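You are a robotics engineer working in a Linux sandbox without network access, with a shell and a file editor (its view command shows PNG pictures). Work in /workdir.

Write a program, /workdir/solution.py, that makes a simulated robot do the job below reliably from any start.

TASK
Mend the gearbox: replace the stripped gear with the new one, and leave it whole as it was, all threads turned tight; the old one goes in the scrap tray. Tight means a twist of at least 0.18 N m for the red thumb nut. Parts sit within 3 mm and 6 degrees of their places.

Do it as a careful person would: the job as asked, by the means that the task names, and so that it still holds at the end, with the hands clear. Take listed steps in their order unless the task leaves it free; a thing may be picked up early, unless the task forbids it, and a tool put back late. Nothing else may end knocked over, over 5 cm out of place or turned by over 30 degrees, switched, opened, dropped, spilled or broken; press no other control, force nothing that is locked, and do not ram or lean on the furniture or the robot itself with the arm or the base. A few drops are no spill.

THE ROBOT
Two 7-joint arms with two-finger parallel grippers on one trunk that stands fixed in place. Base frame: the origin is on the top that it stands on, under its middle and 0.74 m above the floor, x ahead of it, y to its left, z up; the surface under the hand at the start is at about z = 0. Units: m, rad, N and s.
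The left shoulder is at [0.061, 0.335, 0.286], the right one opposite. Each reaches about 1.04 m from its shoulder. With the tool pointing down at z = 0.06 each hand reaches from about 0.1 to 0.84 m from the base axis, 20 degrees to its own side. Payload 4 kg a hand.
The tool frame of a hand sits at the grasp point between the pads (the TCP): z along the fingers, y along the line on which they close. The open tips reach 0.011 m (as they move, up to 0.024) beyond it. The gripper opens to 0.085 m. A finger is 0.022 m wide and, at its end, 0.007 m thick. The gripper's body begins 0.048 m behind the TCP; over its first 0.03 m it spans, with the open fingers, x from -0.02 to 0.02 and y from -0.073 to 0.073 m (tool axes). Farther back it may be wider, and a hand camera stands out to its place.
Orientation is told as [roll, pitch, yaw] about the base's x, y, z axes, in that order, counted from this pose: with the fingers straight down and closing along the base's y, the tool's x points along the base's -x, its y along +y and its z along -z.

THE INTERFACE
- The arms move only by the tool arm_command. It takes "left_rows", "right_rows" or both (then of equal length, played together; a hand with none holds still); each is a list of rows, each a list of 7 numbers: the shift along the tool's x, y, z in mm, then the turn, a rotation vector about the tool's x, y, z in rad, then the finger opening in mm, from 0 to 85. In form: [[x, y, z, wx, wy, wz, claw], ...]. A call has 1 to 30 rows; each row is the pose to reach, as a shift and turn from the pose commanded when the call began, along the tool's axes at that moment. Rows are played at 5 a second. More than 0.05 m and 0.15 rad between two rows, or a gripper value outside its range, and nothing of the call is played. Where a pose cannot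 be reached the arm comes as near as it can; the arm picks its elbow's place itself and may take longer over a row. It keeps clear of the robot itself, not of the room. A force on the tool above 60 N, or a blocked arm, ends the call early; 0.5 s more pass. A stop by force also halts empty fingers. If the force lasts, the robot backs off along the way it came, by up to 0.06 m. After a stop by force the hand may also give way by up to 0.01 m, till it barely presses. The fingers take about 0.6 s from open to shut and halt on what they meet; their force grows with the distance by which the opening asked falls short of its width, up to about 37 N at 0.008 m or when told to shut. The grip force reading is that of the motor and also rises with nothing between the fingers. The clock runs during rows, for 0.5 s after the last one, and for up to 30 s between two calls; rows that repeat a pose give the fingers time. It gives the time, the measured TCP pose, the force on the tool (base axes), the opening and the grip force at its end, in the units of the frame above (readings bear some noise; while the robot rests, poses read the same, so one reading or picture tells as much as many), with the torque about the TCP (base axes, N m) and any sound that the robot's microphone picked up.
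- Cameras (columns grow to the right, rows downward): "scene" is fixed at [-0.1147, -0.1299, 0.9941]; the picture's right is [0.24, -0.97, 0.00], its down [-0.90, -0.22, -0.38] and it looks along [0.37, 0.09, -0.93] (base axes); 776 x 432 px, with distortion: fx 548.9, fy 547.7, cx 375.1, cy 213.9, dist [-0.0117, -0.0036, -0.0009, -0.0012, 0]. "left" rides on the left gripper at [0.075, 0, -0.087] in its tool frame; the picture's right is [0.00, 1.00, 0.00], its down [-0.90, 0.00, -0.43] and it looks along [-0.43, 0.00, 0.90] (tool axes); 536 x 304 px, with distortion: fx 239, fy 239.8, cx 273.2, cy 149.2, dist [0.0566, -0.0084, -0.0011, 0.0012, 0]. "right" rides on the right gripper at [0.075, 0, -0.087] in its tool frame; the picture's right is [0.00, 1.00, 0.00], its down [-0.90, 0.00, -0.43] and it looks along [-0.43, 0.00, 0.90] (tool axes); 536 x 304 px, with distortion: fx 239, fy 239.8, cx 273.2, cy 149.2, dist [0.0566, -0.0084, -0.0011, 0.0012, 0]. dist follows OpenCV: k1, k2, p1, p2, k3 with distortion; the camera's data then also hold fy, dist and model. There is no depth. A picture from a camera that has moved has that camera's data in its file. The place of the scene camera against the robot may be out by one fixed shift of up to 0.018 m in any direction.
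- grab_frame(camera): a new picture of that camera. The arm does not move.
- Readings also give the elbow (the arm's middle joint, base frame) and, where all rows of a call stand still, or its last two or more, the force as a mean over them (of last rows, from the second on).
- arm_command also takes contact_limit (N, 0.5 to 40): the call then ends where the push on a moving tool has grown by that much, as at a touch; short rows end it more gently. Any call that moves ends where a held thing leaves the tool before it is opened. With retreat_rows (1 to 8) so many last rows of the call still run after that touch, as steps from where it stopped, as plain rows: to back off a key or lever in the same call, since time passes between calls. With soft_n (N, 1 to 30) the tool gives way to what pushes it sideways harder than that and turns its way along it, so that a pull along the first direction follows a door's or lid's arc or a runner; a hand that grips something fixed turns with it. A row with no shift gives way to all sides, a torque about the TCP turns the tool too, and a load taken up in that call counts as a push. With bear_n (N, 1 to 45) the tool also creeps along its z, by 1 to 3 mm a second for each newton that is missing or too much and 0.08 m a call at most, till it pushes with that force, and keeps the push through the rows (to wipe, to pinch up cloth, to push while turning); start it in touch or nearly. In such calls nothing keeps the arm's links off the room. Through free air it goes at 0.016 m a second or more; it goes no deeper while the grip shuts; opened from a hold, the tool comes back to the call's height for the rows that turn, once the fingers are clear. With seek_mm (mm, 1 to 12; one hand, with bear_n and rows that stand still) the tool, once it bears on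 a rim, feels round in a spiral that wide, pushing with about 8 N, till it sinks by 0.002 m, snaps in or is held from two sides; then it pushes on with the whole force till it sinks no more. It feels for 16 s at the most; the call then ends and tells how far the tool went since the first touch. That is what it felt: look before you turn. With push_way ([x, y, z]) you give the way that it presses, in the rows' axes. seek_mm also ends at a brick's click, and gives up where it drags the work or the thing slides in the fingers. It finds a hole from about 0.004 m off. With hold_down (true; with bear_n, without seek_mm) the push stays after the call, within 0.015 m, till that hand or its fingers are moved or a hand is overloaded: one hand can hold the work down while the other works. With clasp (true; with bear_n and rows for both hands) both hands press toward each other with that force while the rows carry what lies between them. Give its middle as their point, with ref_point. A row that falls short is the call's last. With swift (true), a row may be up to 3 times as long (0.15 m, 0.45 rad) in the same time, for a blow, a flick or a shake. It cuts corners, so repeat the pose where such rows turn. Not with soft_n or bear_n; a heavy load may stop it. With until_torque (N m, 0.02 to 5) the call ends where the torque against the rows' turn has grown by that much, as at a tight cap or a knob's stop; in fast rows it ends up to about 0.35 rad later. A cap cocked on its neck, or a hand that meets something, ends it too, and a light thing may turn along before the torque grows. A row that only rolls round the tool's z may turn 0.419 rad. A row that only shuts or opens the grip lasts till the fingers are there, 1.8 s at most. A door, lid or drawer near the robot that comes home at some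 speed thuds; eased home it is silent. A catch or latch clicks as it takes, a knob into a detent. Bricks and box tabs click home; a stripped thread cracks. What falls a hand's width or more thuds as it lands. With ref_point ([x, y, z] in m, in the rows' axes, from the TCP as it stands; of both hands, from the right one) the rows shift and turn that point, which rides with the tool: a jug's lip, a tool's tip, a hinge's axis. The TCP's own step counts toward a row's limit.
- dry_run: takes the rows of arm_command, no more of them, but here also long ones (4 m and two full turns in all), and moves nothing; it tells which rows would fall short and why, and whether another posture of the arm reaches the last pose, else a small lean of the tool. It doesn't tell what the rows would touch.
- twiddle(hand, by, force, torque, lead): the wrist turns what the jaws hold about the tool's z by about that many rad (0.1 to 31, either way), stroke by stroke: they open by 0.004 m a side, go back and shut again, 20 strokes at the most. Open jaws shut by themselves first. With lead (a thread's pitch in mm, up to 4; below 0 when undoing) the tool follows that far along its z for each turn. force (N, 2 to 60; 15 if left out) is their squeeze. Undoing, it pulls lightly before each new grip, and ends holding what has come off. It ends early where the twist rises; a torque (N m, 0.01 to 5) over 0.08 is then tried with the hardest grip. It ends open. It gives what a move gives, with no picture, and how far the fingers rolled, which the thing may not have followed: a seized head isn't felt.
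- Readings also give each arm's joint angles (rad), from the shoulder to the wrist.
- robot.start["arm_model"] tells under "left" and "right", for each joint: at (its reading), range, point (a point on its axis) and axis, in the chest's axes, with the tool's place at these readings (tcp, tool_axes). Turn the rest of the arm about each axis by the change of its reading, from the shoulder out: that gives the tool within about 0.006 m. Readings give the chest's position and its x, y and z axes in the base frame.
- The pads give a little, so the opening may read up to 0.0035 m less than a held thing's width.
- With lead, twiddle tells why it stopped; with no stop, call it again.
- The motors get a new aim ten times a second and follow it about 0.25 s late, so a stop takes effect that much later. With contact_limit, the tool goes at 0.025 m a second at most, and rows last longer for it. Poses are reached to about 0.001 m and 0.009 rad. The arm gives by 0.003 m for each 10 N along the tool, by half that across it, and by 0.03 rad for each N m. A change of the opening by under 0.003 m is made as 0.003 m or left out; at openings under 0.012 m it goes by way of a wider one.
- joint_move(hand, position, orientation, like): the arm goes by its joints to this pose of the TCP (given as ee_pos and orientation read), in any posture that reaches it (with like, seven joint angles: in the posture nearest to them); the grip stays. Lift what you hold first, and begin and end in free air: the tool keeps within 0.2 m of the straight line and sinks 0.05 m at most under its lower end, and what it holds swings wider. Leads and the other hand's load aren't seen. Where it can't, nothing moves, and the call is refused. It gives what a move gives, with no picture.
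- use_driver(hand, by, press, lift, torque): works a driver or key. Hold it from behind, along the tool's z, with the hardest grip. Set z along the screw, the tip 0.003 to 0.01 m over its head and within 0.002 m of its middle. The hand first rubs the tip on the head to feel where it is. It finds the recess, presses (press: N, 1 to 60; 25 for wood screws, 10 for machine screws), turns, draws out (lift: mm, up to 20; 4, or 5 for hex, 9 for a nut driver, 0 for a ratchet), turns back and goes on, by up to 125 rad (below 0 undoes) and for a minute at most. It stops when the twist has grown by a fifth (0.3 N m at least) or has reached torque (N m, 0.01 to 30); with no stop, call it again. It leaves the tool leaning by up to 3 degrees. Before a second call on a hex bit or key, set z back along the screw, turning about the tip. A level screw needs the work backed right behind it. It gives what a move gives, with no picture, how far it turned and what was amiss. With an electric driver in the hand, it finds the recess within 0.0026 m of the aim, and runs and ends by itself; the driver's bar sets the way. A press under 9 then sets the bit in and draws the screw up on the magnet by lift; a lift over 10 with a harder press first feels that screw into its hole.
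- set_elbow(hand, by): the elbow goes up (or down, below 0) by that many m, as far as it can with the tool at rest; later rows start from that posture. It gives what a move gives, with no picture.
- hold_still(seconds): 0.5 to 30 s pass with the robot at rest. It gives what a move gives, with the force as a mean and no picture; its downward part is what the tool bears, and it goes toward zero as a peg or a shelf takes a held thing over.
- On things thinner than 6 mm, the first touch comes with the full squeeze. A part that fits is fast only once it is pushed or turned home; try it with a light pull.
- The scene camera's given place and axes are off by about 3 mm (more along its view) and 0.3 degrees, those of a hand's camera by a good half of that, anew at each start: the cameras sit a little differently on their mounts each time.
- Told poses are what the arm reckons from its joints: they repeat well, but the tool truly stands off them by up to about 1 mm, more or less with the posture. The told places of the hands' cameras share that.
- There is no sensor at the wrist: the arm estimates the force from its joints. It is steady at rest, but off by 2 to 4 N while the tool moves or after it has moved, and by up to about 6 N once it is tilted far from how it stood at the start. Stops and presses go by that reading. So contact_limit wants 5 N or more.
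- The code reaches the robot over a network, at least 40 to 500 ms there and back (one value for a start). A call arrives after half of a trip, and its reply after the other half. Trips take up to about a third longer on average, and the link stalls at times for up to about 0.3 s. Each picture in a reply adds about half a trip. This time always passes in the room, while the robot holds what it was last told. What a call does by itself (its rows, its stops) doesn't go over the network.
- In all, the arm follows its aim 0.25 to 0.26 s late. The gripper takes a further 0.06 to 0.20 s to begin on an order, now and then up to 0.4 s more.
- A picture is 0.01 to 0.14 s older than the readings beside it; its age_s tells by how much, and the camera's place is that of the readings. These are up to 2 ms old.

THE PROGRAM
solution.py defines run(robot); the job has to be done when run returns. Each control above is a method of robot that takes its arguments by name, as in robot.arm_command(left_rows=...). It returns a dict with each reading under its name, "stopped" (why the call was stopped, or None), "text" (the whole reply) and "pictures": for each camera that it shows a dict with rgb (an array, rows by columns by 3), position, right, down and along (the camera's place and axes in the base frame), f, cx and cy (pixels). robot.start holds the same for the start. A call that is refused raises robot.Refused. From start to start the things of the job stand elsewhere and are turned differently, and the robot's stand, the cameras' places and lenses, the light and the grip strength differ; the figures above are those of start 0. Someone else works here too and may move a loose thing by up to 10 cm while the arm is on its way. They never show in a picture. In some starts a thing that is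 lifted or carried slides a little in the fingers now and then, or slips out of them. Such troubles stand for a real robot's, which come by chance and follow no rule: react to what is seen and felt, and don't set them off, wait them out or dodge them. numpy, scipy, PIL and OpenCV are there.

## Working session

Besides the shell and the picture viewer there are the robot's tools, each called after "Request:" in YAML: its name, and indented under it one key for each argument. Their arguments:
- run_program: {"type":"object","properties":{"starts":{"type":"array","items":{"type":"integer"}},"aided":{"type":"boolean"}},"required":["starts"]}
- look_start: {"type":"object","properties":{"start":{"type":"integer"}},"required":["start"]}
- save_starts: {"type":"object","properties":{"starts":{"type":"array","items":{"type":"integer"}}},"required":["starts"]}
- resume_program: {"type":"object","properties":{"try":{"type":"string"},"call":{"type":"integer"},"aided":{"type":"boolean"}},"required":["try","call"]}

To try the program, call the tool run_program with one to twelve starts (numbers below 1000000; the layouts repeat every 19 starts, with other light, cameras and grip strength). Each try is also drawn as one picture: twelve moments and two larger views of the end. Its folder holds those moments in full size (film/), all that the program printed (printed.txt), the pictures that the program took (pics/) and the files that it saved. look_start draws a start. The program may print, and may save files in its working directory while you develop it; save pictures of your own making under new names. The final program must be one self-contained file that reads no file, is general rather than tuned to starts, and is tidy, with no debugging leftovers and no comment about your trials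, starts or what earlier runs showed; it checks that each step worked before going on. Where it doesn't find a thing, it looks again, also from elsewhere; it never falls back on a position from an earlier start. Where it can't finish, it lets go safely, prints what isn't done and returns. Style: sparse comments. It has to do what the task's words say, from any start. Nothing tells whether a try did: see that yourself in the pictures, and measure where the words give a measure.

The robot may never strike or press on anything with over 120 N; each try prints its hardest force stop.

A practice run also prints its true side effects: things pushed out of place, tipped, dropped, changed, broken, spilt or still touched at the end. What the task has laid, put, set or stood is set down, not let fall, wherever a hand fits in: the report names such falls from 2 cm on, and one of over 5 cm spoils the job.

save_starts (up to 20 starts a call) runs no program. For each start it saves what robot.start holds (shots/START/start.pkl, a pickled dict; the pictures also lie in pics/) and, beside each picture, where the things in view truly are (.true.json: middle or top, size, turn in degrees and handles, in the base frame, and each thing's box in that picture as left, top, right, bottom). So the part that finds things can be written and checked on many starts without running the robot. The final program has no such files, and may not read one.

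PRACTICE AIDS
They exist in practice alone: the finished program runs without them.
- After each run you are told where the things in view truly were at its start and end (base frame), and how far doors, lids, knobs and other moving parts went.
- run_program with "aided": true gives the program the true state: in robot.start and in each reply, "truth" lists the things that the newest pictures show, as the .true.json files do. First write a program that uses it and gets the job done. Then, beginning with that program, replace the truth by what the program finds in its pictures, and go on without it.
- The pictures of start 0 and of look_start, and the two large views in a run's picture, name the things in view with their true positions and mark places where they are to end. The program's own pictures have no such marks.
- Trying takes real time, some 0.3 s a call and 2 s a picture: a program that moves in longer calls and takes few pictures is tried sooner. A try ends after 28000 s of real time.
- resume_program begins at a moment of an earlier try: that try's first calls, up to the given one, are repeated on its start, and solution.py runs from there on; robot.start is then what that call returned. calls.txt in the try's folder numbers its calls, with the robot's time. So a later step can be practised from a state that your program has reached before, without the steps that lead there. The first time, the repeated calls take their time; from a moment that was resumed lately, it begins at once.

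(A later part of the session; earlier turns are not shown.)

```bash
cd /workdir; cat dev/p3.py
```

```text
# ---------------------------------------------------------------- the job

# How to get at a part: hand pose, opening, the tilt at which to set it down (None: it is leant over) and cost.
Handhold = namedtuple('Handhold', 'pose opening last_tilt cost')

# A part in the fingers as it will be set down: its points and the next handhold about the place where it then stands,
# that place as seen from the TCP in the hand's level axes, and the hand's tilt and opening for letting go.
Hold = namedtuple('Hold', 'part points then offset tilt opening least_width')


def hand_poses(places, base, offset, tilt):
    """Hand poses that put a part, held at offset, at the places (x, y, hand's yaw)."""
    places = np.atleast_2d(places)
    xy = placed(-offset[None], places)[:, 0, :2]
    return np.column_stack([xy, places[:, 2], np.full(len(xy), base - offset[2]), np.full(len(xy), tilt)])


def axes_of(pose):
    return Rotation.from_rotvec(pose[3:]).as_matrix().T


class Part:
    """A loose part: its looks, its size, how it is gripped and where it stands."""
    TILTS = (-0.52, -0.39, -0.2, 0.0, 0.3, 0.65, 0.87, 1.0)

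    def __init__(self, name, shape, sure, form, leans, size, width, opening, grip_height, held_shape=None):
        self.name, self.shape, self.held_shape, self.sure = name, shape, held_shape or shape, sure
        self.form, self.leans, self.solid = form, leans, np.concatenate([cue.points for cue in form])
        self.length, self.breadth, self.height = size
        self.width, self.opening, self.grip_height = width, opening, grip_height
        self.overlap = self.height + TIP - grip_height
        self.round = self.length == self.breadth
        self.pose, self.base, self.fitted, self.astray = np.zeros(3), 0.0, False, False
        self.regrips, self.failed, self.scrap = 0, [], False

    def underside(self):
        if self.round:
            return np.concatenate([circle(self.length / 2, 0, count=12)[0], circle(self.length / 5, 0, count=4)[0]])
        return slab(-self.length / 2, self.length / 2, self.breadth / 2, 0)

    def blocks(self):
        top = self.base + self.height
        return [post(self.pose, self.length / 2, top) if self.round else block(self.pose, self.length, self.breadth, top)]

    def hold(self, tilt=0.0, along=0.0):
        """The usual hold on the upright part."""
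        tip = self.grip_height - TIP + 0.011 * abs(math.sin(tilt))
        offset = np.array([along - TIP * math.sin(tilt), 0, -tip - TIP * math.cos(tilt)])
        then = Handhold(np.array([0, 0, 0, self.grip_height, 0]), self.opening, 0.0, 0.0)
        return Hold(self, self.underside(), then, offset, tilt, self.opening, self.width - 0.004)

    def repeats(self, poses):
        """How many failed grips each of the hand poses is much like."""
        return sum(abs(wrap(poses[:, 2] - pose[2], PI)) + abs(poses[:, 4] - pose[4]) < 0.4 for pose in self.failed)

    def topples(self, pose):
        """The level way in which a cover on its side is to be leant over, else None."""
        along, _, axis = axes_of(pose)
        return None if self.round or abs(axis[2]) > 0.3 or abs(along[2]) > 0.1 else heading(bearing(-axis))

    def handholds(self, pose):
        """The ways to bring the part from a free pose nearer to upright; scrap is taken as it lies."""
        (along, _, axis), solid = axes_of(pose), posed(self.solid, pose)[0]
        found = []

        def add(point, yaw, tilt, last_tilt, opening, cost=0.0):
            closing = np.array([*heading(yaw + PI / 2), 0])
            depth = min(0.005, (point[2] - solid[:, 2].min() - 0.001 - 0.011 * abs(math.sin(tilt))) / math.cos(tilt))
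            tcp = point + (TIP - depth) * np.array([*(math.sin(tilt) * heading(yaw)), math.cos(tilt)])
            if last_tilt is not None:
                new_along, new_axis = Rotation.from_rotvec(closing * (last_tilt - tilt)).apply([along, axis])
                lean = math.acos(np.clip(new_axis[2], -1, 1)) + (0 if self.round else 2 * abs(new_along[2]))
                cost += (abs(last_tilt) if self.scrap else lean) + 0.2 * abs(tilt) + 0.1 * abs(last_tilt)
            if depth > -0.001:
                found.append(Handhold(np.array([*tcp[:2], yaw, tcp[2], tilt]), opening, last_tilt, cost))

        if self.round:
            middle = pose[:3] + axis * self.solid[:32, 2].mean()
            yaws = bearing(axis) + np.arange(16) * PI / 8
        else:
            middle = pose[:3] + [0, 0, 0.012 * (1 - abs(axis[2]))]
            yaws = bearing(along) + np.array([0, PI])
        for yaw, tilt, last_tilt in grid(yaws, self.TILTS, self.TILTS):
            closing = np.array([*heading(yaw + PI / 2), 0])
            across = (solid - middle) @ closing
            askew = abs(closing @ axis) * self.round
            if abs(last_tilt - tilt) <= (1.45 if askew < 0.25 else 0):
                add(middle + closing * (across.max() + across.min()) / 2, yaw, tilt, last_tilt,
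                    round((np.ptp(across) + 0.014) / 0.004) * 0.004, askew)
        if not self.round and axis[2] < -0.93:
            for end, side in grid([-0.057, 0.057], [-PI / 2, PI / 2]):
                yaw = bearing(along) + side
                for tilt in -0.39, -0.52:
                    add(pose[:3] + end * along + [*(0.006 * heading(yaw)), 0.007], yaw, tilt, 1.0, 0.024)
        if (way := self.topples(pose)) is not None:
            add(pose[:3] + [*(0.045 * way), 0.014], bearing(way), 0.85, None, 0.048)
        return found

    def sweep(self, pose):
        """Its points in a free pose, and the room that it and the hand need if it is to be leant over."""
        solid, way = posed(self.solid, pose)[0], self.topples(pose)
        return solid if way is None else np.concatenate([solid + [*(shift * way), 0] for shift in np.arange(5) * 0.028])


class Job:
    TABLE = [0.19, -0.04, 0], (0.26, 0.37)
    SURVEY = [(0.2, 0.07, PI / 2), (0.2, -0.07, PI / 2), (0.2, -0.23, PI / 2)]
    SECOND_SURVEY = [(0.24, -0.2, 2.9), (0.24, 0.05, 2.9), (0.32, 0.14, 1.6), (0.26, 0.05, 0.3), (0.26, -0.2, 0.0)]
    HOME = 0.2, 0.06, PI / 2, 0.38
    FOUND, DOUBTFUL = 0.65, 0.52

    def __init__(self, robot):
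        self.robot, self.arm, self.bench = robot, Arm(robot, 'left'), Bench()
        self.mount, self.tint, self.leaflet, self.held = np.zeros(6), None, np.empty((0, 3)), None
        self.nuts = [Part(name, nut_shape, 0.45, wheel_form('red', 0.0128, NUT_HEIGHT / 2), (0, 0.75, PI / 2, PI),
                          (0.026, 0.026, NUT_HEIGHT), 0.0256, 0.038, 0.0278) for name in ('first nut', 'second nut')]
        self.cover = Part('cover', cover_shape, 0.45, cover_form(), (0, PI / 2, PI),
                          (0.158, 0.055, COVER_HEIGHT), 0.0547, 0.07, 0.0305)
        gear = (0, PI / 2, 2.22, PI), (0.036, 0.036, GEAR_HEIGHT), 0.015, 0.028, 0.0355, bore_shape
        self.new_gear = Part('new gear', gear_shape, 0.95, wheel_form('cream', 0.0168, -GEAR_HEIGHT / 2), *gear)
        self.old_gear = Part('stripped gear', old_gear_shape, 1.0, wheel_form('brown', 0.0168, -GEAR_HEIGHT / 2), *gear)
        self.old_gear.scrap = True
        self.parts = [self.cover, *self.nuts, self.new_gear, self.old_gear]

    # ---- looking

    def look(self):
        return View(self.robot.grab_frame(camera='left')['pictures']['left'], self.mount, self.tint)

    def look_past(self):
        """A view without the leaflet, which has pictures of the parts, and without the open fingers."""
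        view, pose = self.look(), self.arm.pose
        for side in (-1, 1):
            finger = grid([-0.014, 0.014], side * np.linspace(0.04, 0.075, 5), np.linspace(-0.014, 0.04, 9))
            view.mask_out(placed(finger + [0, 0, pose[3]], pose)[0])
        view.mask_out(self.leaflet)
        return view

    def survey(self, places):
        self.arm.claw = 0.085
        self.go(self.arm.height(0.33))
        views = []
        for place in places:
            self.arm.move(np.array([*place, 0.33, 0]))
            self.arm.raise_elbow()
            views.append(self.look_past())
        return views

    def note(self, part, pose, base, fitted=False):
        part.pose, part.base, part.fitted, part.astray = np.array(pose[:3], float), base, fitted, False
        self.bench.blocks[part.name] = part.blocks()

    def note_astray(self, part, points):
        part.pose[:2], part.fitted, part.astray = points[:, :2].mean(axis=0), False, True
        self.bench.blocks[part.name] = [heap(points)]

    def note_lost(self, part):
        part.fitted, part.astray = False, True
        self.bench.blocks.pop(part.name, None)

    def fit_tray(self, views, guess, span):
        pose, score = fit(views, tray_shape(), guess, span, PI / 2, 0.012, 0.002)
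        if score > 0.45:
            self.tray = pose
            self.bench.blocks['tray'] = [
                block(pose, 0.11, 0.09, TRAY_FLOOR), *[block(pose, 0.008, 0.09, 0.023, x) for x in (-0.051, 0.051)],
                *[block(pose + [0, 0, PI / 2], 0.008, 0.11, 0.023, x) for x in (-0.041, 0.041)]]
        return score > 0.45

    def clear_of_others(self, part, base=0.0):
        """A test for flat poses at which the part could be standing."""
        ignore = (part.name, 'kept free', 'unknown')
        return lambda poses: self.bench.floor(poses, np.zeros((1, 3)), 0.008, ignore) <= base + 1e-4

    def find_things(self):
        self.arm.move(self.arm.height(max(self.arm.aim[2], 0.33)))
        Arm(self.robot, 'right').swing(0.22, -0.7, 1.6, 0.4)
        self.arm.swing(*self.HOME)
        pictures = []
        for places in (self.SURVEY, self.SECOND_SURVEY):
            pictures += [view.picture for view in self.survey(places)]
            missing = self.read_survey(pictures)
            if not missing:
                return
        raise Trouble(f'the {missing} is not to be seen')

    def read_survey(self, pictures):
        """Finds the things of the job in the pictures; gives the name of one that is missing."""
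        views = [View(picture) for picture in pictures]
        self.box, score = fit(views, box_shape(), [0.2, -0.05, PI / 2], (0.15, 0.22), PI / 2, 0.009, 0.001)
        if score < 0.35:
            return 'gearbox'
        self.tint = table_tint(views, rectangle(0.23, 0.115, 0), self.box)
        self.views = views = [View(picture, tint=self.tint) for picture in pictures]
        self.bench.blocks['gearbox'] = [block(self.box, 0.196, 0.08, 0.06)]
        foot, score = fit(views, leaflet_shape(), [0.35, -0.05, 0], (0.2, 0.3), 0.6, 0.018, 0.002)
        if score > 0.45:
            face = grid(np.linspace(0, 1, 20), np.linspace(-0.5, 0.5, 20))[:, [0, 1, 0]]
            self.leaflet = placed(face * [LEAFLET_LEAN, LEAFLET_WIDTH, LEAFLET_HEIGHT], foot)[0]
            self.bench.blocks['leaflet'] = [
                block(foot, LEAFLET_DEPTH - k * LEAFLET_LEAN + 0.004, LEAFLET_WIDTH + 0.012,
                      (k + 0.04) * LEAFLET_HEIGHT + 0.004, (LEAFLET_DEPTH + k * LEAFLET_LEAN - 0.004) / 2)
                for k in np.arange(0, 1, 0.04)]
        if not self.fit_tray(views, *self.TABLE):
            return 'scrap tray'
        gear, score = fit(views, gear_shape(0), *self.TABLE, 0, 0.003, 0.001, self.clear_of_others(self.new_gear))
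        if score < self.new_gear.sure:
            return 'new gear'
        self.note(self.new_gear, gear, 0.0)
        return None

    def measure_gearbox(self):
        """Sights both nuts from close by, which also tells how the camera sits on the hand."""
        places = placed(np.array([[STUD, 0, 0], [-STUD, 0, 0]]), self.box)[0, :, :2]
        yaw = self.box[2] + PI * round((self.arm.easy_yaw(self.box) - 0.5 - self.box[2]) / PI)
        places = places[np.argsort(-places @ heading(yaw))]
        easy = self.arm.easy_yaw(places[0])
        self.arm.claw, sightings = 0.05, []
        for xy, turn, z, seen in [(self.box, yaw, 0.17, (0, 1)), (places[1], yaw, 0.1, (1,)), (self.box, yaw, 0.1, (1,)),
                                  *[(places[0], easy + turn, 0.1, (0,)) for turn in (1.5, 0, -1.5)]]:
            self.travel(np.array([*xy[:2], turn, z, 0]))
            view = self.look()
            for k in seen:
                pose, score = fit([view], nut_shape(NUT_SEAT), [*places[k], 0], 0.012)
                if score > self.nuts[k].sure:
                    sightings.append((view.picture, k, pose[:2]))
        if len(sightings) < 5:
            raise Trouble('the nuts are not to be seen on the gearbox')
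        self.mount, self.studs = calibrate(sightings, places)
        self.box = np.array([*self.studs.mean(axis=0), yaw + wrap(bearing(self.studs[0] - self.studs[1]) - yaw)])
        self.bench.blocks['gearbox'] = [block(self.box, 0.196, 0.08, 0.005), block(self.box, 0.16, 0.06, 0.013)]
        self.bench.blocks['studs'] = [post(stud, 0.008, 0.054) for stud in self.studs]
        self.bench.blocks['gears'] = [block(self.box, 0.102, 0.046, 0.037)]
        self.note(self.cover, self.box, COVER_SEAT, fitted=True)
        for nut, stud in zip(self.nuts, self.studs):
            self.note(nut, [*stud, 0], NUT_SEAT, fitted=True)

    def sight(self, part):
        """Looks for the part about where it was last known to be."""
        pose, score = fit([self.look()], part.shape(part.base), part.pose, 0.02, 0 if part.round else 0.3,
                          allowed=self.clear_of_others(part, part.base))
        seen = score > part.sure * (0.7 if part.base else 1)
        if seen:
            self.note(part, pose, part.base)
        return seen

    def hunt(self, part, views, middle, span, not_at=()):
        if part is self.cover and any(likeness(view, part.shape(COVER_SEAT), self.box[None], 0.0012)[0] > part.sure
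                                      for view in views):
            return np.array([*self.box[:2], COVER_SEAT + COVER_HEIGHT / 2, 0, 0, self.box[2]]), 1.0
        point, ignore = np.zeros((1, 3)), (part.name, 'kept free', 'unknown')
        taken = [*not_at, *[np.array([*other.pose[:2], other.base + other.height / 2]) for other in self.parts
                            if other.round and part.round and not other.astray]]

        def settle(poses):
            lowest = posed(part.solid, poses)[..., 2].min(axis=1)
            support = self.bench.floor(poses[:, :3], point, part.length / 2, (*ignore, 'leaflet', 'robot'))
            poses[:, 2] += np.clip(lowest, 0, support) - lowest
            possible = self.bench.floor(poses[:, :3], point, 0, ignore) < poses[:, 2] + 0.025
            for place in taken:
                possible &= np.linalg.norm(poses[:, :3] - place[:3], axis=1) > 0.75 * part.breadth
            overturned = Rotation.from_rotvec(poses[:, 3:]).as_matrix()[:, 2, 2] < -0.5
            return poses, possible * (1 - 2 * poses[:, 2]) * (1 - 0.15 * overturned * (part is self.cover))

        pose, score = hunt(views, part.form, part.leans, np.array(middle), span, settle)
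        if axes_of(pose)[0, :2] @ heading(part.pose[2]) < 0:
            pose[3:] = (Rotation.from_rotvec(pose[3:]) * Rotation.from_rotvec([0, 0, PI])).as_rotvec()
< truncated lines 270-552 >
... def set_right(self, part):
        """Finds a stray part and, step by step, stands it upright on the bare table."""
        self.bench.blocks.pop('unknown', None)
        for _ in range(9):
            pose = self.locate(part)
            base, upright = posed(part.solid, pose)[0, :, 2].min(), axes_of(pose)[2, 2] > math.cos(0.35 if part.round else 0.1)
            place = np.array([*pose[:2], part.pose[2]])
            if part.scrap and base < 0.015 and self.in_tray(place):
                return self.note(part, place, TRAY_FLOOR)
            if part in self.nuts and np.linalg.norm(pose[:2] - self.studs[self.nuts.index(part)]) < 0.003 and upright:
                return self.note(part, place, NUT_SEAT, fitted=True)
            if upright and base < 0.005 and self.bench.floor(place[None], part.underside(), 0, (part.name, 'kept free')) <= 0:
                return self.note(part, place, 0.0)
            self.work_on(part, pose)
        raise Trouble(f'the {part.name} cannot be stood upright')

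    def choose_handhold(self, part, pose, steepest):
        """Where nothing has room, the hand goes straight down as far as it gets."""
        ignore = part.name, 'kept free'
        holds = [hold for hold in part.handholds(pose) if abs(hold.last_tilt or 0) <= steepest]
        if self.bench.floor(np.zeros((1, 3)), part.sweep(pose) * [1, 1, 0], 0.004, ignore) > 0:
            holds = [hold for hold in holds if hold.last_tilt is not None]
        poses = self.arm.easiest(np.array([hold.pose for hold in holds]))
        openings, cost = np.array([hold.opening for hold in holds]), np.array([hold.cost for hold in holds])
        for opening in np.unique(openings):
            some, body = openings == opening, hand_body(opening)
            room = self.bench.room(poses[some] + up(0.002), body, ignore)
            lack = self.bench.floor(poses[some], body, 0.001, ignore) - poses[some, 3]
            cost[some] += np.where(room > 0, -30 * room, 4 + 100 * lack + 5 * abs(poses[some, 4]))
        cost += 0.05 * abs(poses[:, 2] - self.arm.easy_yaw(poses)) + 1.5 * part.repeats(poses)
        i = self.best(poses, np.where(self.arm.reaches(poses), cost, np.inf), f'get at the {part.name}')
        return holds[i]._replace(pose=poses[i])

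    def work_on(self, part, pose):
        """Grips a part that lies in a free pose, turns it as far as there is room for, and sets it down."""
        arm = self.arm
        for steepest in 1.0, 0.65, 0.3, 0.0:
            handhold = self.choose_handhold(part, pose, steepest)
            arm.claw = handhold.opening
            if handhold.last_tilt is None:
                return self.lean_over(part, pose, handhold.pose[4])
            hold = self.stray_hold(part, pose, handhold)
            if np.isfinite(self.table_places(hold)[2]).any():
                break
        self.travel(handhold.pose + up(0.05))
        left = arm.lower(handhold.pose[3], limit=8)
        if left > 0.001:
            arm.move(arm.pose + up(0.001))
        if left < 0.008:
            hold.offset[2] -= max(left, 0)
            arm.grip(0)
            if arm.width > hold.least_width and arm.comes_up():
                self.take(hold)
                self.go(arm.pose + up(0.02), step=0.005)
                return self.put_in_tray() if part.scrap and 'tray' in self.bench.blocks else self.put_aside()
            arm.grip(handhold.opening)
        part.failed.append(handhold.pose)
        self.go(arm.pose + up(0.04), step=0.01)

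    def stray_hold(self, part, pose, handhold):
        x, y, yaw, z, tilt = handhold.pose
        turn = Rotation.from_euler('zy', [-yaw, handhold.last_tilt - tilt])
        middle = turn.apply(pose[:3] - [x, y, z])
        rest = np.array([0, 0, 0, *(turn * Rotation.from_rotvec(pose[3:])).as_rotvec()])
        rest[2] = -posed(part.solid, rest)[0, :, 2].min()
        part.pose[2] = bearing(axes_of(rest)[0])
        then = min(part.handholds(rest), key=lambda each: each.cost)
        return Hold(part, part.sweep(rest), then, middle - rest[:3], handhold.last_tilt, handhold.opening,
                    max(handhold.opening / 2 - 0.014, 0.0012))

    def lean_over(self, part, pose, lean):
        """Takes a cover that lies on its side by its top, and leans it over its rim till it drops upright."""
        arm, way, easy = self.arm, part.topples(pose), self.arm.easy_yaw(pose)
        grip = np.array([*pose[:2], easy + wrap(bearing(way) + PI / 2 - easy, PI), part.breadth - 0.01 + TIP, 0])
        self.travel(grip + up(0.03))
        if arm.lower(grip[3]) < 0.003:
            opening, upright, rim = arm.claw, arm.axes, np.array([*(pose[:2] + way * part.height / 2), 0.001])
            arm.grip(0)
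            arm.move(arm.pose + up(0.002))
            turns = [Rotation.from_rotvec([-way[1] * each, way[0] * each, 0]) for each in np.linspace(0, lean, 4)]
            for turn in turns[1:]:
                arm.swivel(turn.as_matrix() @ upright, rim)
            arm.grip(opening)
            arm.play([[0, 0, -mm, 0, 0, 0, opening * 1000] for mm in range(4, 33, 4)])
            for turn in turns[-2::-1]:
                arm.swivel(turn.as_matrix() @ upright, rim)
            self.note_astray(part, posed(part.solid, pose)[0] + [*(0.04 * way), 0])
        self.go(arm.height(grip[3] + 0.04))

    # ---- the threads

    def stroke_start(self, stud, z, turn):
        return np.array([*stud, self.arm.easy_yaw(stud) - 0.2 + turn, z, 0])

    def unscrew(self, nut, stud):
        arm, z = self.arm, NUT_SEAT + nut.grip_height
        arm.claw = nut.opening
        self.travel(self.stroke_start(stud, z + 0.022, -1.5))
        if arm.lower(z, limit=10) > 0.003:
            raise Mishap('the fingers do not get round the nut')
        for stroke in range(1, 30):
            arm.grip(0, gripping=True)
            if abs(arm.width - nut.width) > 0.003:
                arm.grip(nut.opening)
                self.note_lost(nut)
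                raise Mishap(f'the {nut.name} is not on its stud')
            arm.roll(-3.0, lead=PITCH, gripping=True)
            if stroke > 8 and arm.comes_up():
                return self.take(nut.hold())
            arm.claw = nut.opening
            arm.roll(3.0)
            self.go(self.stroke_start(stud, z + PITCH * min(stroke * 3.0 / (2 * PI), THREAD_TURNS), -1.5))
        raise Trouble(f'the {nut.name} does not come off')

    def start_nut(self, nut, stud):
        """Sets the nut on its stud and turns it till it has caught; tells how many turns that took."""
        arm, mouth = self.arm, NUT_SEAT + THREAD_TURNS * PITCH
        self.pick_square(nut)
        self.slide_on(self.hold_over(self.stroke_start(stud, 0, 1.0)[:3], mouth, 0.008), 0.0018)
        yaw, along = arm.yaw, self.held.offset[0]
        arm.press(5)
        arm.roll(2.4, rate=0.2 if abs(along) < 0.0001 else 0.14, about=(-along, 0), bear_n=4)
        self.check_hold()
        if arm.comes_up():
            raise Mishap(f'the {nut.name} does not take the thread')
        self.held = None
        self.note(nut, [*stud, 0], mouth, fitted=True)
        arm.grip(nut.opening)
        return (yaw - arm.yaw) / (2 * PI)

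    def grip_to_tighten(self, nut, stud, turns, claw):
        start = self.stroke_start(stud, NUT_SEAT + nut.grip_height + PITCH * max(THREAD_TURNS - turns, 0), 1.5)
        self.arm.claw = nut.opening
        self.arm.roll(self.arm.yaw - start[2])
        self.go(start)
        self.arm.grip(claw, gripping=True)
        if abs(self.arm.width - nut.width) > 0.003:
            self.arm.grip(nut.opening)
            self.note_lost(nut)
            raise Mishap(f'the {nut.name} has left its stud')

    def tighten(self, nut, stud, turns):
        """Runs the nut down till three strokes in a row are stopped by the twist, then turns till the pads slip."""
        arm, stops, felt = self.arm, 0, False
        while stops < 3 and turns < THREAD_TURNS + 3:
            running = turns < THREAD_TURNS - 1
            self.grip_to_tighten(nut, stud, turns, nut.width - 0.005 if running else 0)
            yaw = arm.yaw
            free = arm.roll(3.0 if running else 2.8, 0.4 if running else 0.1, PITCH, gripping=True,
                            until_torque=0.35 if turns < THREAD_TURNS + 0.5 else 0.26)
            turns += (yaw - arm.yaw) / (2 * PI)
            stops = 0 if free else stops + 1 if yaw - arm.yaw < 1.2 else 1
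            felt |= not (free or running)
        self.grip_to_tighten(nut, stud, turns, 0)
        arm.roll(1.4, 0.05, gripping=True)
        self.let_go(nut.hold(), [*stud, 0], NUT_SEAT, fitted=True)
        self.check_seat(nut, NUT_SEAT + NUT_HEIGHT)
        if not felt:
            raise Trouble(f'the {nut.name} does not come tight')

    # ---- the steps

    def take_nuts_off(self):
        if all(nut.fitted for nut in self.nuts):
            place = self.free_place(self.cover.hold(0, 0.009))
            self.bench.blocks['kept free'] = [block(place, 0.16, 0.09, COVER_HEIGHT)]
        for nut, stud in zip(self.nuts, self.studs):
            if nut.fitted:
                self.unscrew(nut, stud)
                self.go(self.arm.pose + up(0.008), step=0.004)
                self.put_aside()
        del self.bench.blocks['kept free']

    def take_cover_off(self):
        if self.cover.fitted:
            self.pick(self.cover)
            self.go(self.arm.pose + up(0.03), step=0.004)
            self.put_aside()

    def find_old_gear(self):
        self.arm.claw = self.old_gear.opening
        sides = np.array([[*(self.box[:2] + s * IDLER * heading(self.box[2])), 0] for s in (1, -1)])
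        for ahead, z in (0.02, 0.1), (0.05, 0.12), (-0.01, 0.14):
            self.travel(np.array([*(self.box[:2] + ahead * heading(self.box[2])), self.box[2], z, 0]))
            scores = likeness(self.look(), self.old_gear.shape(GEAR_SEAT)[:2], sides, 0.002)
            if scores.max() > 0.5:
                self.pin = sides[np.argmax(scores), :2]
                return self.note(self.old_gear, [*self.pin, 0], GEAR_SEAT, fitted=True)
        raise Trouble('the stripped gear is not to be seen')

    def tray_place(self):
        spots = placed(grid([-0.02, -0.01, 0, 0.01, 0.02], [-0.012, 0, 0.012], [0]), self.tray)[0, :, :2]
        easy = self.arm.easy_yaw(self.tray)
        places = np.array([[*spot, easy + turn] for spot in spots for turn in np.arange(-2.3, 2.31, 0.23)])
        poses = hand_poses(places, TRAY_FLOOR, self.held.offset, self.held.tilt)
        room = self.bench.room(poses, hand_body(self.held.opening), ('tray',))
        cost = 10 * np.linalg.norm(places[:, :2] - self.tray[:2], axis=1) + 0.1 * abs(places[:, 2] - easy) - 60 * room
        cost = np.where(self.arm.reaches(poses), cost + 5 * (room == 0), np.inf)
        return places[self.best(poses, cost, 'reach the tray')]

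    def in_tray(self, place):
        offset = place[:2] - self.tray[:2]
        return abs(offset @ heading(self.tray[2])) < 0.045 and abs(offset @ heading(self.tray[2] + PI / 2)) < 0.035

    def put_in_tray(self):
        for _ in range(4):
            place, expected = self.tray_place(), self.tray
            self.travel(hand_poses(place, 0.06, self.held.offset, self.held.tilt)[0])
            self.sight_tray()
            if np.linalg.norm(self.tray[:2] - expected[:2]) < 0.008:
                break
        self.put_down(place, TRAY_FLOOR)

    def scrap_old_gear(self):
        gear = self.old_gear
        if 'tray' not in self.bench.blocks:
            self.search_tray()
        if self.in_tray(gear.pose):
            return
        self.pick(gear, self.box[2])
        self.go(self.arm.pose + up(0.028), step=0.004)
        self.put_in_tray()
        self.go(self.arm.height(0.11))
        self.sight_tray()
        if not (self.sight(gear) and self.in_tray(gear.pose)):
            gear.astray = True
            raise Mishap('the stripped gear is not seen in the tray')

    def sight_tray(self):
        if not self.fit_tray([self.look()], self.tray, 0.12):
            del self.bench.blocks['tray']
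            raise Mishap('the scrap tray is not where it was')

    def fit_new_gear(self):
        gear, arm = self.new_gear, self.arm
        self.pick_square(gear)
        yaws = self.box[2] + np.arange(-0.6, 0.61, 0.05)
        poses = hand_poses(grid(self.pin[:1], self.pin[1:], yaws), GEAR_SEAT, self.held.offset, 0)
        room = self.bench.room(poses, hand_body(gear.opening), ('gears', 'studs'))
        room = np.convolve(room, np.ones(5) / 5, 'same')
        yaw = yaws[np.argmax(room - 0.002 * abs(yaws - self.box[2]))]
        seated = self.hold_over([*self.pin, yaw], GEAR_SEAT, 0.026)
        self.slide_on(seated, 0.011)
        for turn in (0.08, -0.16, 0.22, -0.28, 0.28, -0.28, 0.28, -0.28):
            if arm.at[2] - seated[3] < 0.0015:
                break
            arm.roll(turn, 0.025, about=(-self.held.offset[0], 0), bear_n=5)
        else:
            raise Mishap('the teeth do not mesh')
        self.check_hold()
        self.let_go(self.held, [*self.pin, 0], GEAR_SEAT, fitted=True)
        self.check_seat(gear, PIN_TOP)

    def put_cover_on(self):
        self.pick_square(self.cover)
        self.slide_on(self.hold_over(self.box, COVER_SEAT, 0.044), 0.002)
        self.let_go(self.held, self.box, COVER_SEAT, fitted=True)
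        self.check_seat(self.cover, COVER_SEAT + COVER_HEIGHT)

    def put_nut_on(self, k):
        nut, stud = self.nuts[k], self.studs[k]
        if nut.fitted:
            self.unscrew(nut, stud)
            raise Mishap(f'the {nut.name} has to be started afresh')
        self.tighten(nut, stud, self.start_nut(nut, stud))

    def stand_back(self):
        """Sets down whatever is held, and raises the hand clear."""
        if self.holding():
            try:
                self.insist('freeing the hand', self.free_hand)
            except Exception:
                self.arm.lower(-self.held.offset[2], past=0.006)
        self.held = None
        self.arm.grip(min(max(self.arm.width + 0.012, self.arm.claw), 0.085))
        self.arm.move(self.arm.height(max(self.arm.aim[2], 0.33)))
        self.arm.move(np.array([0.24, 0.06, 2.0, 0.35, 0]))


def run(robot):
    job = Job(robot)
    steps = {'finding the parts': job.find_things, 'measuring the gearbox': job.measure_gearbox,
             'taking the nuts off': job.take_nuts_off, 'taking the cover off': job.take_cover_off,
             'finding the stripped gear': job.find_old_gear, 'scrapping the stripped gear': job.scrap_old_gear,
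             'fitting the new gear': job.fit_new_gear, 'putting the cover on': job.put_cover_on,
             'tightening the first nut': lambda: job.put_nut_on(0),
             'tightening the second nut': lambda: job.put_nut_on(1)}
    try:
        for what in list(steps):
            job.insist(what, steps[what])
            del steps[what]
        print('The gearbox is mended.')
    except Exception as error:
        print(f'Stopped: {error}. Not done: {", ".join(steps)}.')
    job.stand_back()
```

```bash
cd /workdir; sed -n 268,555p dev/p3.py
```

```text
        if axes_of(pose)[0, :2] @ heading(part.pose[2]) < 0:
            pose[3:] = (Rotation.from_rotvec(pose[3:]) * Rotation.from_rotvec([0, 0, PI])).as_rotvec()
        return pose, score

    def inspect(self, part):
        """Looks at a stray part from three sides; gives its free pose and the score."""
        self.arm.claw, views = 0.085, []
        height = self.bench.blocks[part.name][0][1] + 0.05 + part.length / 3
        for yaw in self.arm.easy_yaw(part.pose) + np.array([-1.6, 0, 1.6]):
            offsets = grid(*[np.linspace(-0.08, 0.08, 5)] * 2, np.linspace(-0.6, 0.6, 5), [0], [0])
            poses = offsets + [*part.pose[:2], yaw, 0, 0]
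            poses[:, 3] = np.maximum(self.bench.floor(poses, hand_body(0.085), 0.012) + 0.01, height)
            cost = poses[:, 3] + np.linalg.norm(offsets[:, :3] * [1.5, 1.5, 0.04], axis=1)
            cost[~self.arm.reaches(poses) | (poses[:, 3] > 0.35)] = np.inf
            if np.isfinite(cost.min()):
                self.travel(poses[self.best(poses, cost, f'look at the {part.name}')])
                views.append(self.look_past())
        return self.hunt(part, views, part.pose, 0.02 + part.length / 4) if views else (None, 0.0)

    def locate(self, part):
        """The free pose of a stray part: where it was put, or else anywhere on the table."""
        finds = [self.inspect(part)] if part.name in self.bench.blocks else []
        views, tried = [], []
        for places in self.SURVEY, (), self.SECOND_SURVEY, ():
            if finds and finds[-1][1] > self.FOUND:
                break
            views += self.survey(places) if places else []
            tried.append(self.hunt(part, views, *self.TABLE, tried)[0])
            self.note_astray(part, posed(part.solid, tried[-1])[0])
            finds.append(self.inspect(part))
        pose, score = max(finds, key=lambda find: find[1])
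        if score < self.DOUBTFUL:
            raise Trouble(f'the {part.name} is not to be seen')
        self.note_astray(part, posed(part.solid, pose)[0])
        part.pose[2] += wrap(bearing(axes_of(pose)[0]) - part.pose[2])
        return pose

    def search_tray(self):
        if not any(self.fit_tray(self.survey(places), *self.TABLE) for places in (self.SURVEY, self.SECOND_SURVEY)):
            raise Trouble('the scrap tray is not to be seen')

    # ---- handling

    def holding(self):
        return self.held is not None and self.arm.width > self.held.least_width

    def check_hold(self):
        if self.held and not self.holding():
            raise Mishap(f'the {self.held.part.name} slipped out')

    def go(self, *poses, **options):
        done = self.arm.move(*poses, **options)
        self.check_hold()
        if not done:
            raise Mishap('the hand did not get where it was sent')

    def way_to(self, goal):
        """The route for the hand and what it holds, with room for that to slide down in the fingers."""
        body, hold = hand_body(max(self.arm.claw, self.arm.width)), self.held
        if hold:
            load = tilted(hold.points + hold.offset, -hold.tilt) - [0, 0, 0.6 * hold.part.overlap]
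            body = np.concatenate([body, load])
        return self.bench.route(self.arm, goal, body, ('kept free',))

    def untwist(self):
        """Swings the arm back into its usual posture if tilting has turned its wrist over; tells whether it did."""
        if not self.arm.twisted:
            return False
        self.arm.swing(*self.HOME)
        self.check_hold()
        return not self.arm.twisted

    def travel(self, goal):
        if not self.arm.tilt:
            self.untwist()
        path = self.way_to(goal)
        if path[0, 3] - self.arm.aim[2] > 0.002:
            self.go(path[0], step=0.01 if self.held else 0.03)
        for some in np.array_split(path, len(path) // 3 + 1 if path[:, 4].any() else 1):
            self.go(*some)
            self.arm.raise_elbow()
        if path[-1, 3] - goal[3] > 0.001 and self.arm.lower(goal[3], limit=10) > 0.003:
            self.check_hold()
            raise Mishap('something is in the way of the hand')
        self.check_hold()

    def best(self, poses, cost, what):
        """The cheapest of the hand poses that the arm can get to."""
        tried = []
        for i in np.argsort(cost):
            if len(tried) > 25 or not np.isfinite(cost[i]):
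                break
            if all(np.linalg.norm((poses[i] - pose) * [15, 15, 1, 0, 3]) > 0.25 for pose in tried):
                if self.arm.can_follow([*self.way_to(poses[i]), poses[i]]):
                    return i
                tried.append(poses[i])
        if tried and self.untwist():
            return self.best(poses, cost, what)
        raise Trouble(f'there is no room to {what}')

    def choose_grip(self, part, yaw):
        """A hand pose for gripping the part where it stands, and the hold that it gives."""
        easy = self.arm.easy_yaw(part.pose)
        ignore = (part.name, 'kept free', *(('gears', 'studs') if part.fitted else ()))
        if not part.round:
            yaws, slides = part.pose[2] + PI * np.arange(-3, 4), (0, 0.006, 0.012, 0.018)
        elif part.fitted:
            yaws, slides = self.box[2] + np.arange(-0.6, 0.61, 0.1), (0,)
        else:
            yaws, slides = easy + np.arange(-2.6, 2.61, 0.13), (0,)
        reversed_ = (not part.round) * (np.cos(yaws - part.pose[2]) < 0)
        poses, holds, cost = [], [], []
        for tilt in (0,) if part.fitted else (0, -0.13, 0.13, -0.26, 0.26, -0.39, 0.39, -0.52, 0.52):
            for slide in slides:
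                hold = part.hold(tilt, slide)
                some = hand_poses(grid(part.pose[:1], part.pose[1:2], yaws), part.base, hold.offset, tilt)
                room = self.bench.room(some, hand_body(part.opening), ignore)
                price = (0.15 * abs(yaws - (easy if yaw is None else yaw)) + 10 * slide - 60 * room
                         + 5 * (room == 0) + 4 * reversed_ + 0.7 * (tilt != 0) + abs(tilt) + part.repeats(some))
                poses.append(some)
                holds += [hold] * len(some)
                cost.append(np.where(self.arm.reaches(some), price, np.inf))
        poses = np.concatenate(poses)
        i = self.best(poses, np.concatenate(cost), f'grip the {part.name}')
        return poses[i], holds[i]

    def take(self, hold):
        self.held, hold.part.failed = hold, []
        del self.bench.blocks[hold.part.name]

    def pick(self, part, yaw=None):
        arm = self.arm
        for _ in range(4):
            arm.claw = part.opening
            pose, hold = self.choose_grip(part, yaw)
            self.travel(pose + up(0.045))
            if not part.fitted:
                expected = part.pose
                if not self.sight(part):
                    self.note_lost(part)
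                    raise Mishap(f'the {part.name} is not where it was')
                if np.linalg.norm((part.pose - expected) * [1, 1, 0.07]) > 0.008:
                    continue
                turn = pose[2] if part.round else pose[2] + wrap(part.pose[2] - pose[2], PI)
                pose = hand_poses([*part.pose[:2], turn], part.base, hold.offset, pose[4])[0]
                self.go(pose + up(0.04))
            if arm.lower(pose[3], limit=10) < 0.003:
                arm.grip(0, gripping=part.fitted)
                if abs(arm.width - part.width) < 0.0025:
                    return self.take(hold)
                arm.grip(part.opening)
            part.failed.append(pose)
            self.go(arm.height(pose[3] + 0.045), step=0.01)
            if not part.fitted:
                break
        part.astray, part.fitted = True, False
        raise Mishap(f'the {part.name} cannot be gripped as it stands')

    def pick_square(self, part):
        """Grips the part straight from above, moving it to a clear place first if need be."""
        for _ in range(4):
            self.pick(part)
            if self.held.tilt == 0:
                return
            self.put_aside()
        raise Trouble(f'the {part.name} cannot be gripped from above')

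    def bare(self, points, places):
        """Whether the table was seen to be empty under the points at each place."""
        seen = np.nan_to_num([view.sample('table', placed(points, places)) for view in self.views]).max(axis=0)
        return (seen > 0.4).mean(axis=1) > 0.95

    def table_places(self, hold):
        """Places (x, y, hand's yaw) for a held part, with room to take it again; their hand poses and costs."""
        places = grid(np.arange(0.1, 0.43, 0.015), np.arange(-0.34, 0.27, 0.015), np.arange(0, 4.3, PI / 12))
        strain = abs(places[:, 2] - self.arm.easy_yaw(places))
        poses = hand_poses(places, 0, hold.offset, hold.tilt)
        then = np.tile(hold.then.pose, (len(places), 1))
        then[:, :2], then[:, 2] = placed(then[:1, :3], places)[:, 0, :2], then[:, 2] + places[:, 2]
        then = self.arm.easiest(then)
        keep = (strain < (1.9 if hold.part.astray else 1.2)) & self.arm.reaches(poses) & self.arm.reaches(then)
        keep &= np.linalg.norm(places[:, :2] - self.arm.shoulder, axis=1) > 0.27
        keep &= self.bench.floor(places, hold.points * [1, 1, 0], 0.012) <= 0
        places, strain, poses, then = places[keep], strain[keep], poses[keep], then[keep]
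        if not keep.any():
            return places, poses, strain
        room = np.minimum(self.bench.room(poses + up(0.005 * hold.part.astray), hand_body(hold.opening)),
                          self.bench.room(then + up(0.002 * hold.part.astray), hand_body(hold.then.opening)))
        cost = (np.linalg.norm(places[:, :2] - self.box[:2], axis=1) + 0.03 * strain - 20 * room
                + 0.3 * ~self.bare(hold.points * [1.1, 1.2, 0], places))
        return places, poses, np.where(room > 0.004, cost, np.inf)

    def free_place(self, hold):
        places, poses, cost = self.table_places(hold)
        return places[self.best(poses, cost, f'put the {hold.part.name} down')]

    def let_go(self, hold, place, base, fitted=False):
        self.held = None
        self.arm.grip(hold.opening)
        if hold.part.astray:
            self.note_astray(hold.part, placed(hold.points[:len(hold.part.solid)], place)[0])
            hold.part.pose[2] += place[2]
        else:
            self.note(hold.part, place, base, fitted)
        self.go(self.arm.drawn_back(0.035), step=0.01)

    def put_down(self, place, base):
        """An early touch means something in the way; at two places running, that the part hangs low."""
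        hold, part, blocks = self.held, self.held.part, self.bench.blocks
        pose = hand_poses(place, base, hold.offset, hold.tilt)[0]
        self.travel(pose + up(0.04 + 0.6 * part.overlap))
        left = self.arm.lower(pose[3], past=0.012, limit=6)
        self.check_hold()
        if blocks.pop('unknown', None) is None and left > (0.012 if part.astray else 0.005):
            blocks['unknown'] = [post(place, part.breadth / 2, base + left)]
            raise Mishap(f'something is in the way of the {part.name}')
        self.let_go(hold, place, base)

    def put_aside(self):
        self.put_down(self.free_place(self.held), 0.0)

    def hold_over(self, place, base, gap):
        """Brings the held part to gap over its seat, by how it is seen to lie in the fingers; gives the seated pose."""
        part, offset, arm = self.held.part, self.held.offset, self.arm
        self.travel(hand_poses(place, base + gap + 0.006, offset, 0)[0])
        hand = np.array([*arm.at[:2], bearing(-arm.at_axes[:, 0])])
        guess = [*placed(offset[None], hand)[0, 0, :2], hand[2]]
        pose, score = fit([self.look()], part.held_shape(arm.at[2] + offset[2]), guess, 0.009, 0, 0.001)
        if (score < 0.3 or np.linalg.norm(pose[:2] - guess[:2]) > 0.0025) and part.regrips < 2:
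            part.regrips += 1
            raise Mishap(f'the {part.name} has slid in the fingers')
        if score > 0.3:
            offset[0] = (pose - hand)[:2] @ heading(hand[2])
        seated = hand_poses(place, base, offset, 0)[0]
        self.go(seated + up(gap))
        return seated

    def slide_on(self, seated, slack):
        """Lowers the held part over its pin or studs till within slack of the seated height."""
        arm = self.arm
        if arm.lower(seated[3], past=0.003) > slack:
            self.check_hold()
            arm.press(8, seek_mm=3)
        self.check_hold()
        if arm.at[2] - seated[3] > slack:
            raise Mishap(f'the {self.held.part.name} does not go on')

    def check_seat(self, part, top):
        """Feels with the shut fingers that the fitted part stands no higher than it should."""
        self.arm.grip(0)
        self.go(np.array([*part.pose[:2], self.arm.yaw, self.arm.aim[2], 0]))
        proud = self.arm.lower(top + TIP, past=0.004, limit=6)
        self.arm.move(self.arm.pose + up(0.015), step=0.008)
        if proud > 0.0018:
            self.note(part, part.pose, part.base + proud, fitted=True)
            raise Mishap(f'the {part.name} stands proud')

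    # ---- mishaps

    def insist(self, what, step):
        """Runs a step, and after a mishap sets things right and runs it again."""
        for attempt in range(12):
            try:
                if attempt:
                    self.free_hand()
                    for part in self.parts:
                        if part.astray:
                            self.set_right(part)
                return step()
            except Mishap as mishap:
                print(f'{mishap}; trying again')
        raise Trouble(f'{what} keeps going wrong')

    def free_hand(self):
        if self.holding():
            part = self.held.part
            self.go(self.arm.pose + up(0.02), step=0.005)
            self.put_aside()
            part.astray = True
        elif self.held:
            part, self.held = self.held.part, None
            part.pose[2] = self.arm.yaw + part.pose[2] * part.astray
            self.note_lost(part)

    def set_right(self, part):
        """Finds a stray part and, step by step, stands it upright on the bare table."""
        self.bench.blocks.pop('unknown', None)
        for _ in range(9):
```

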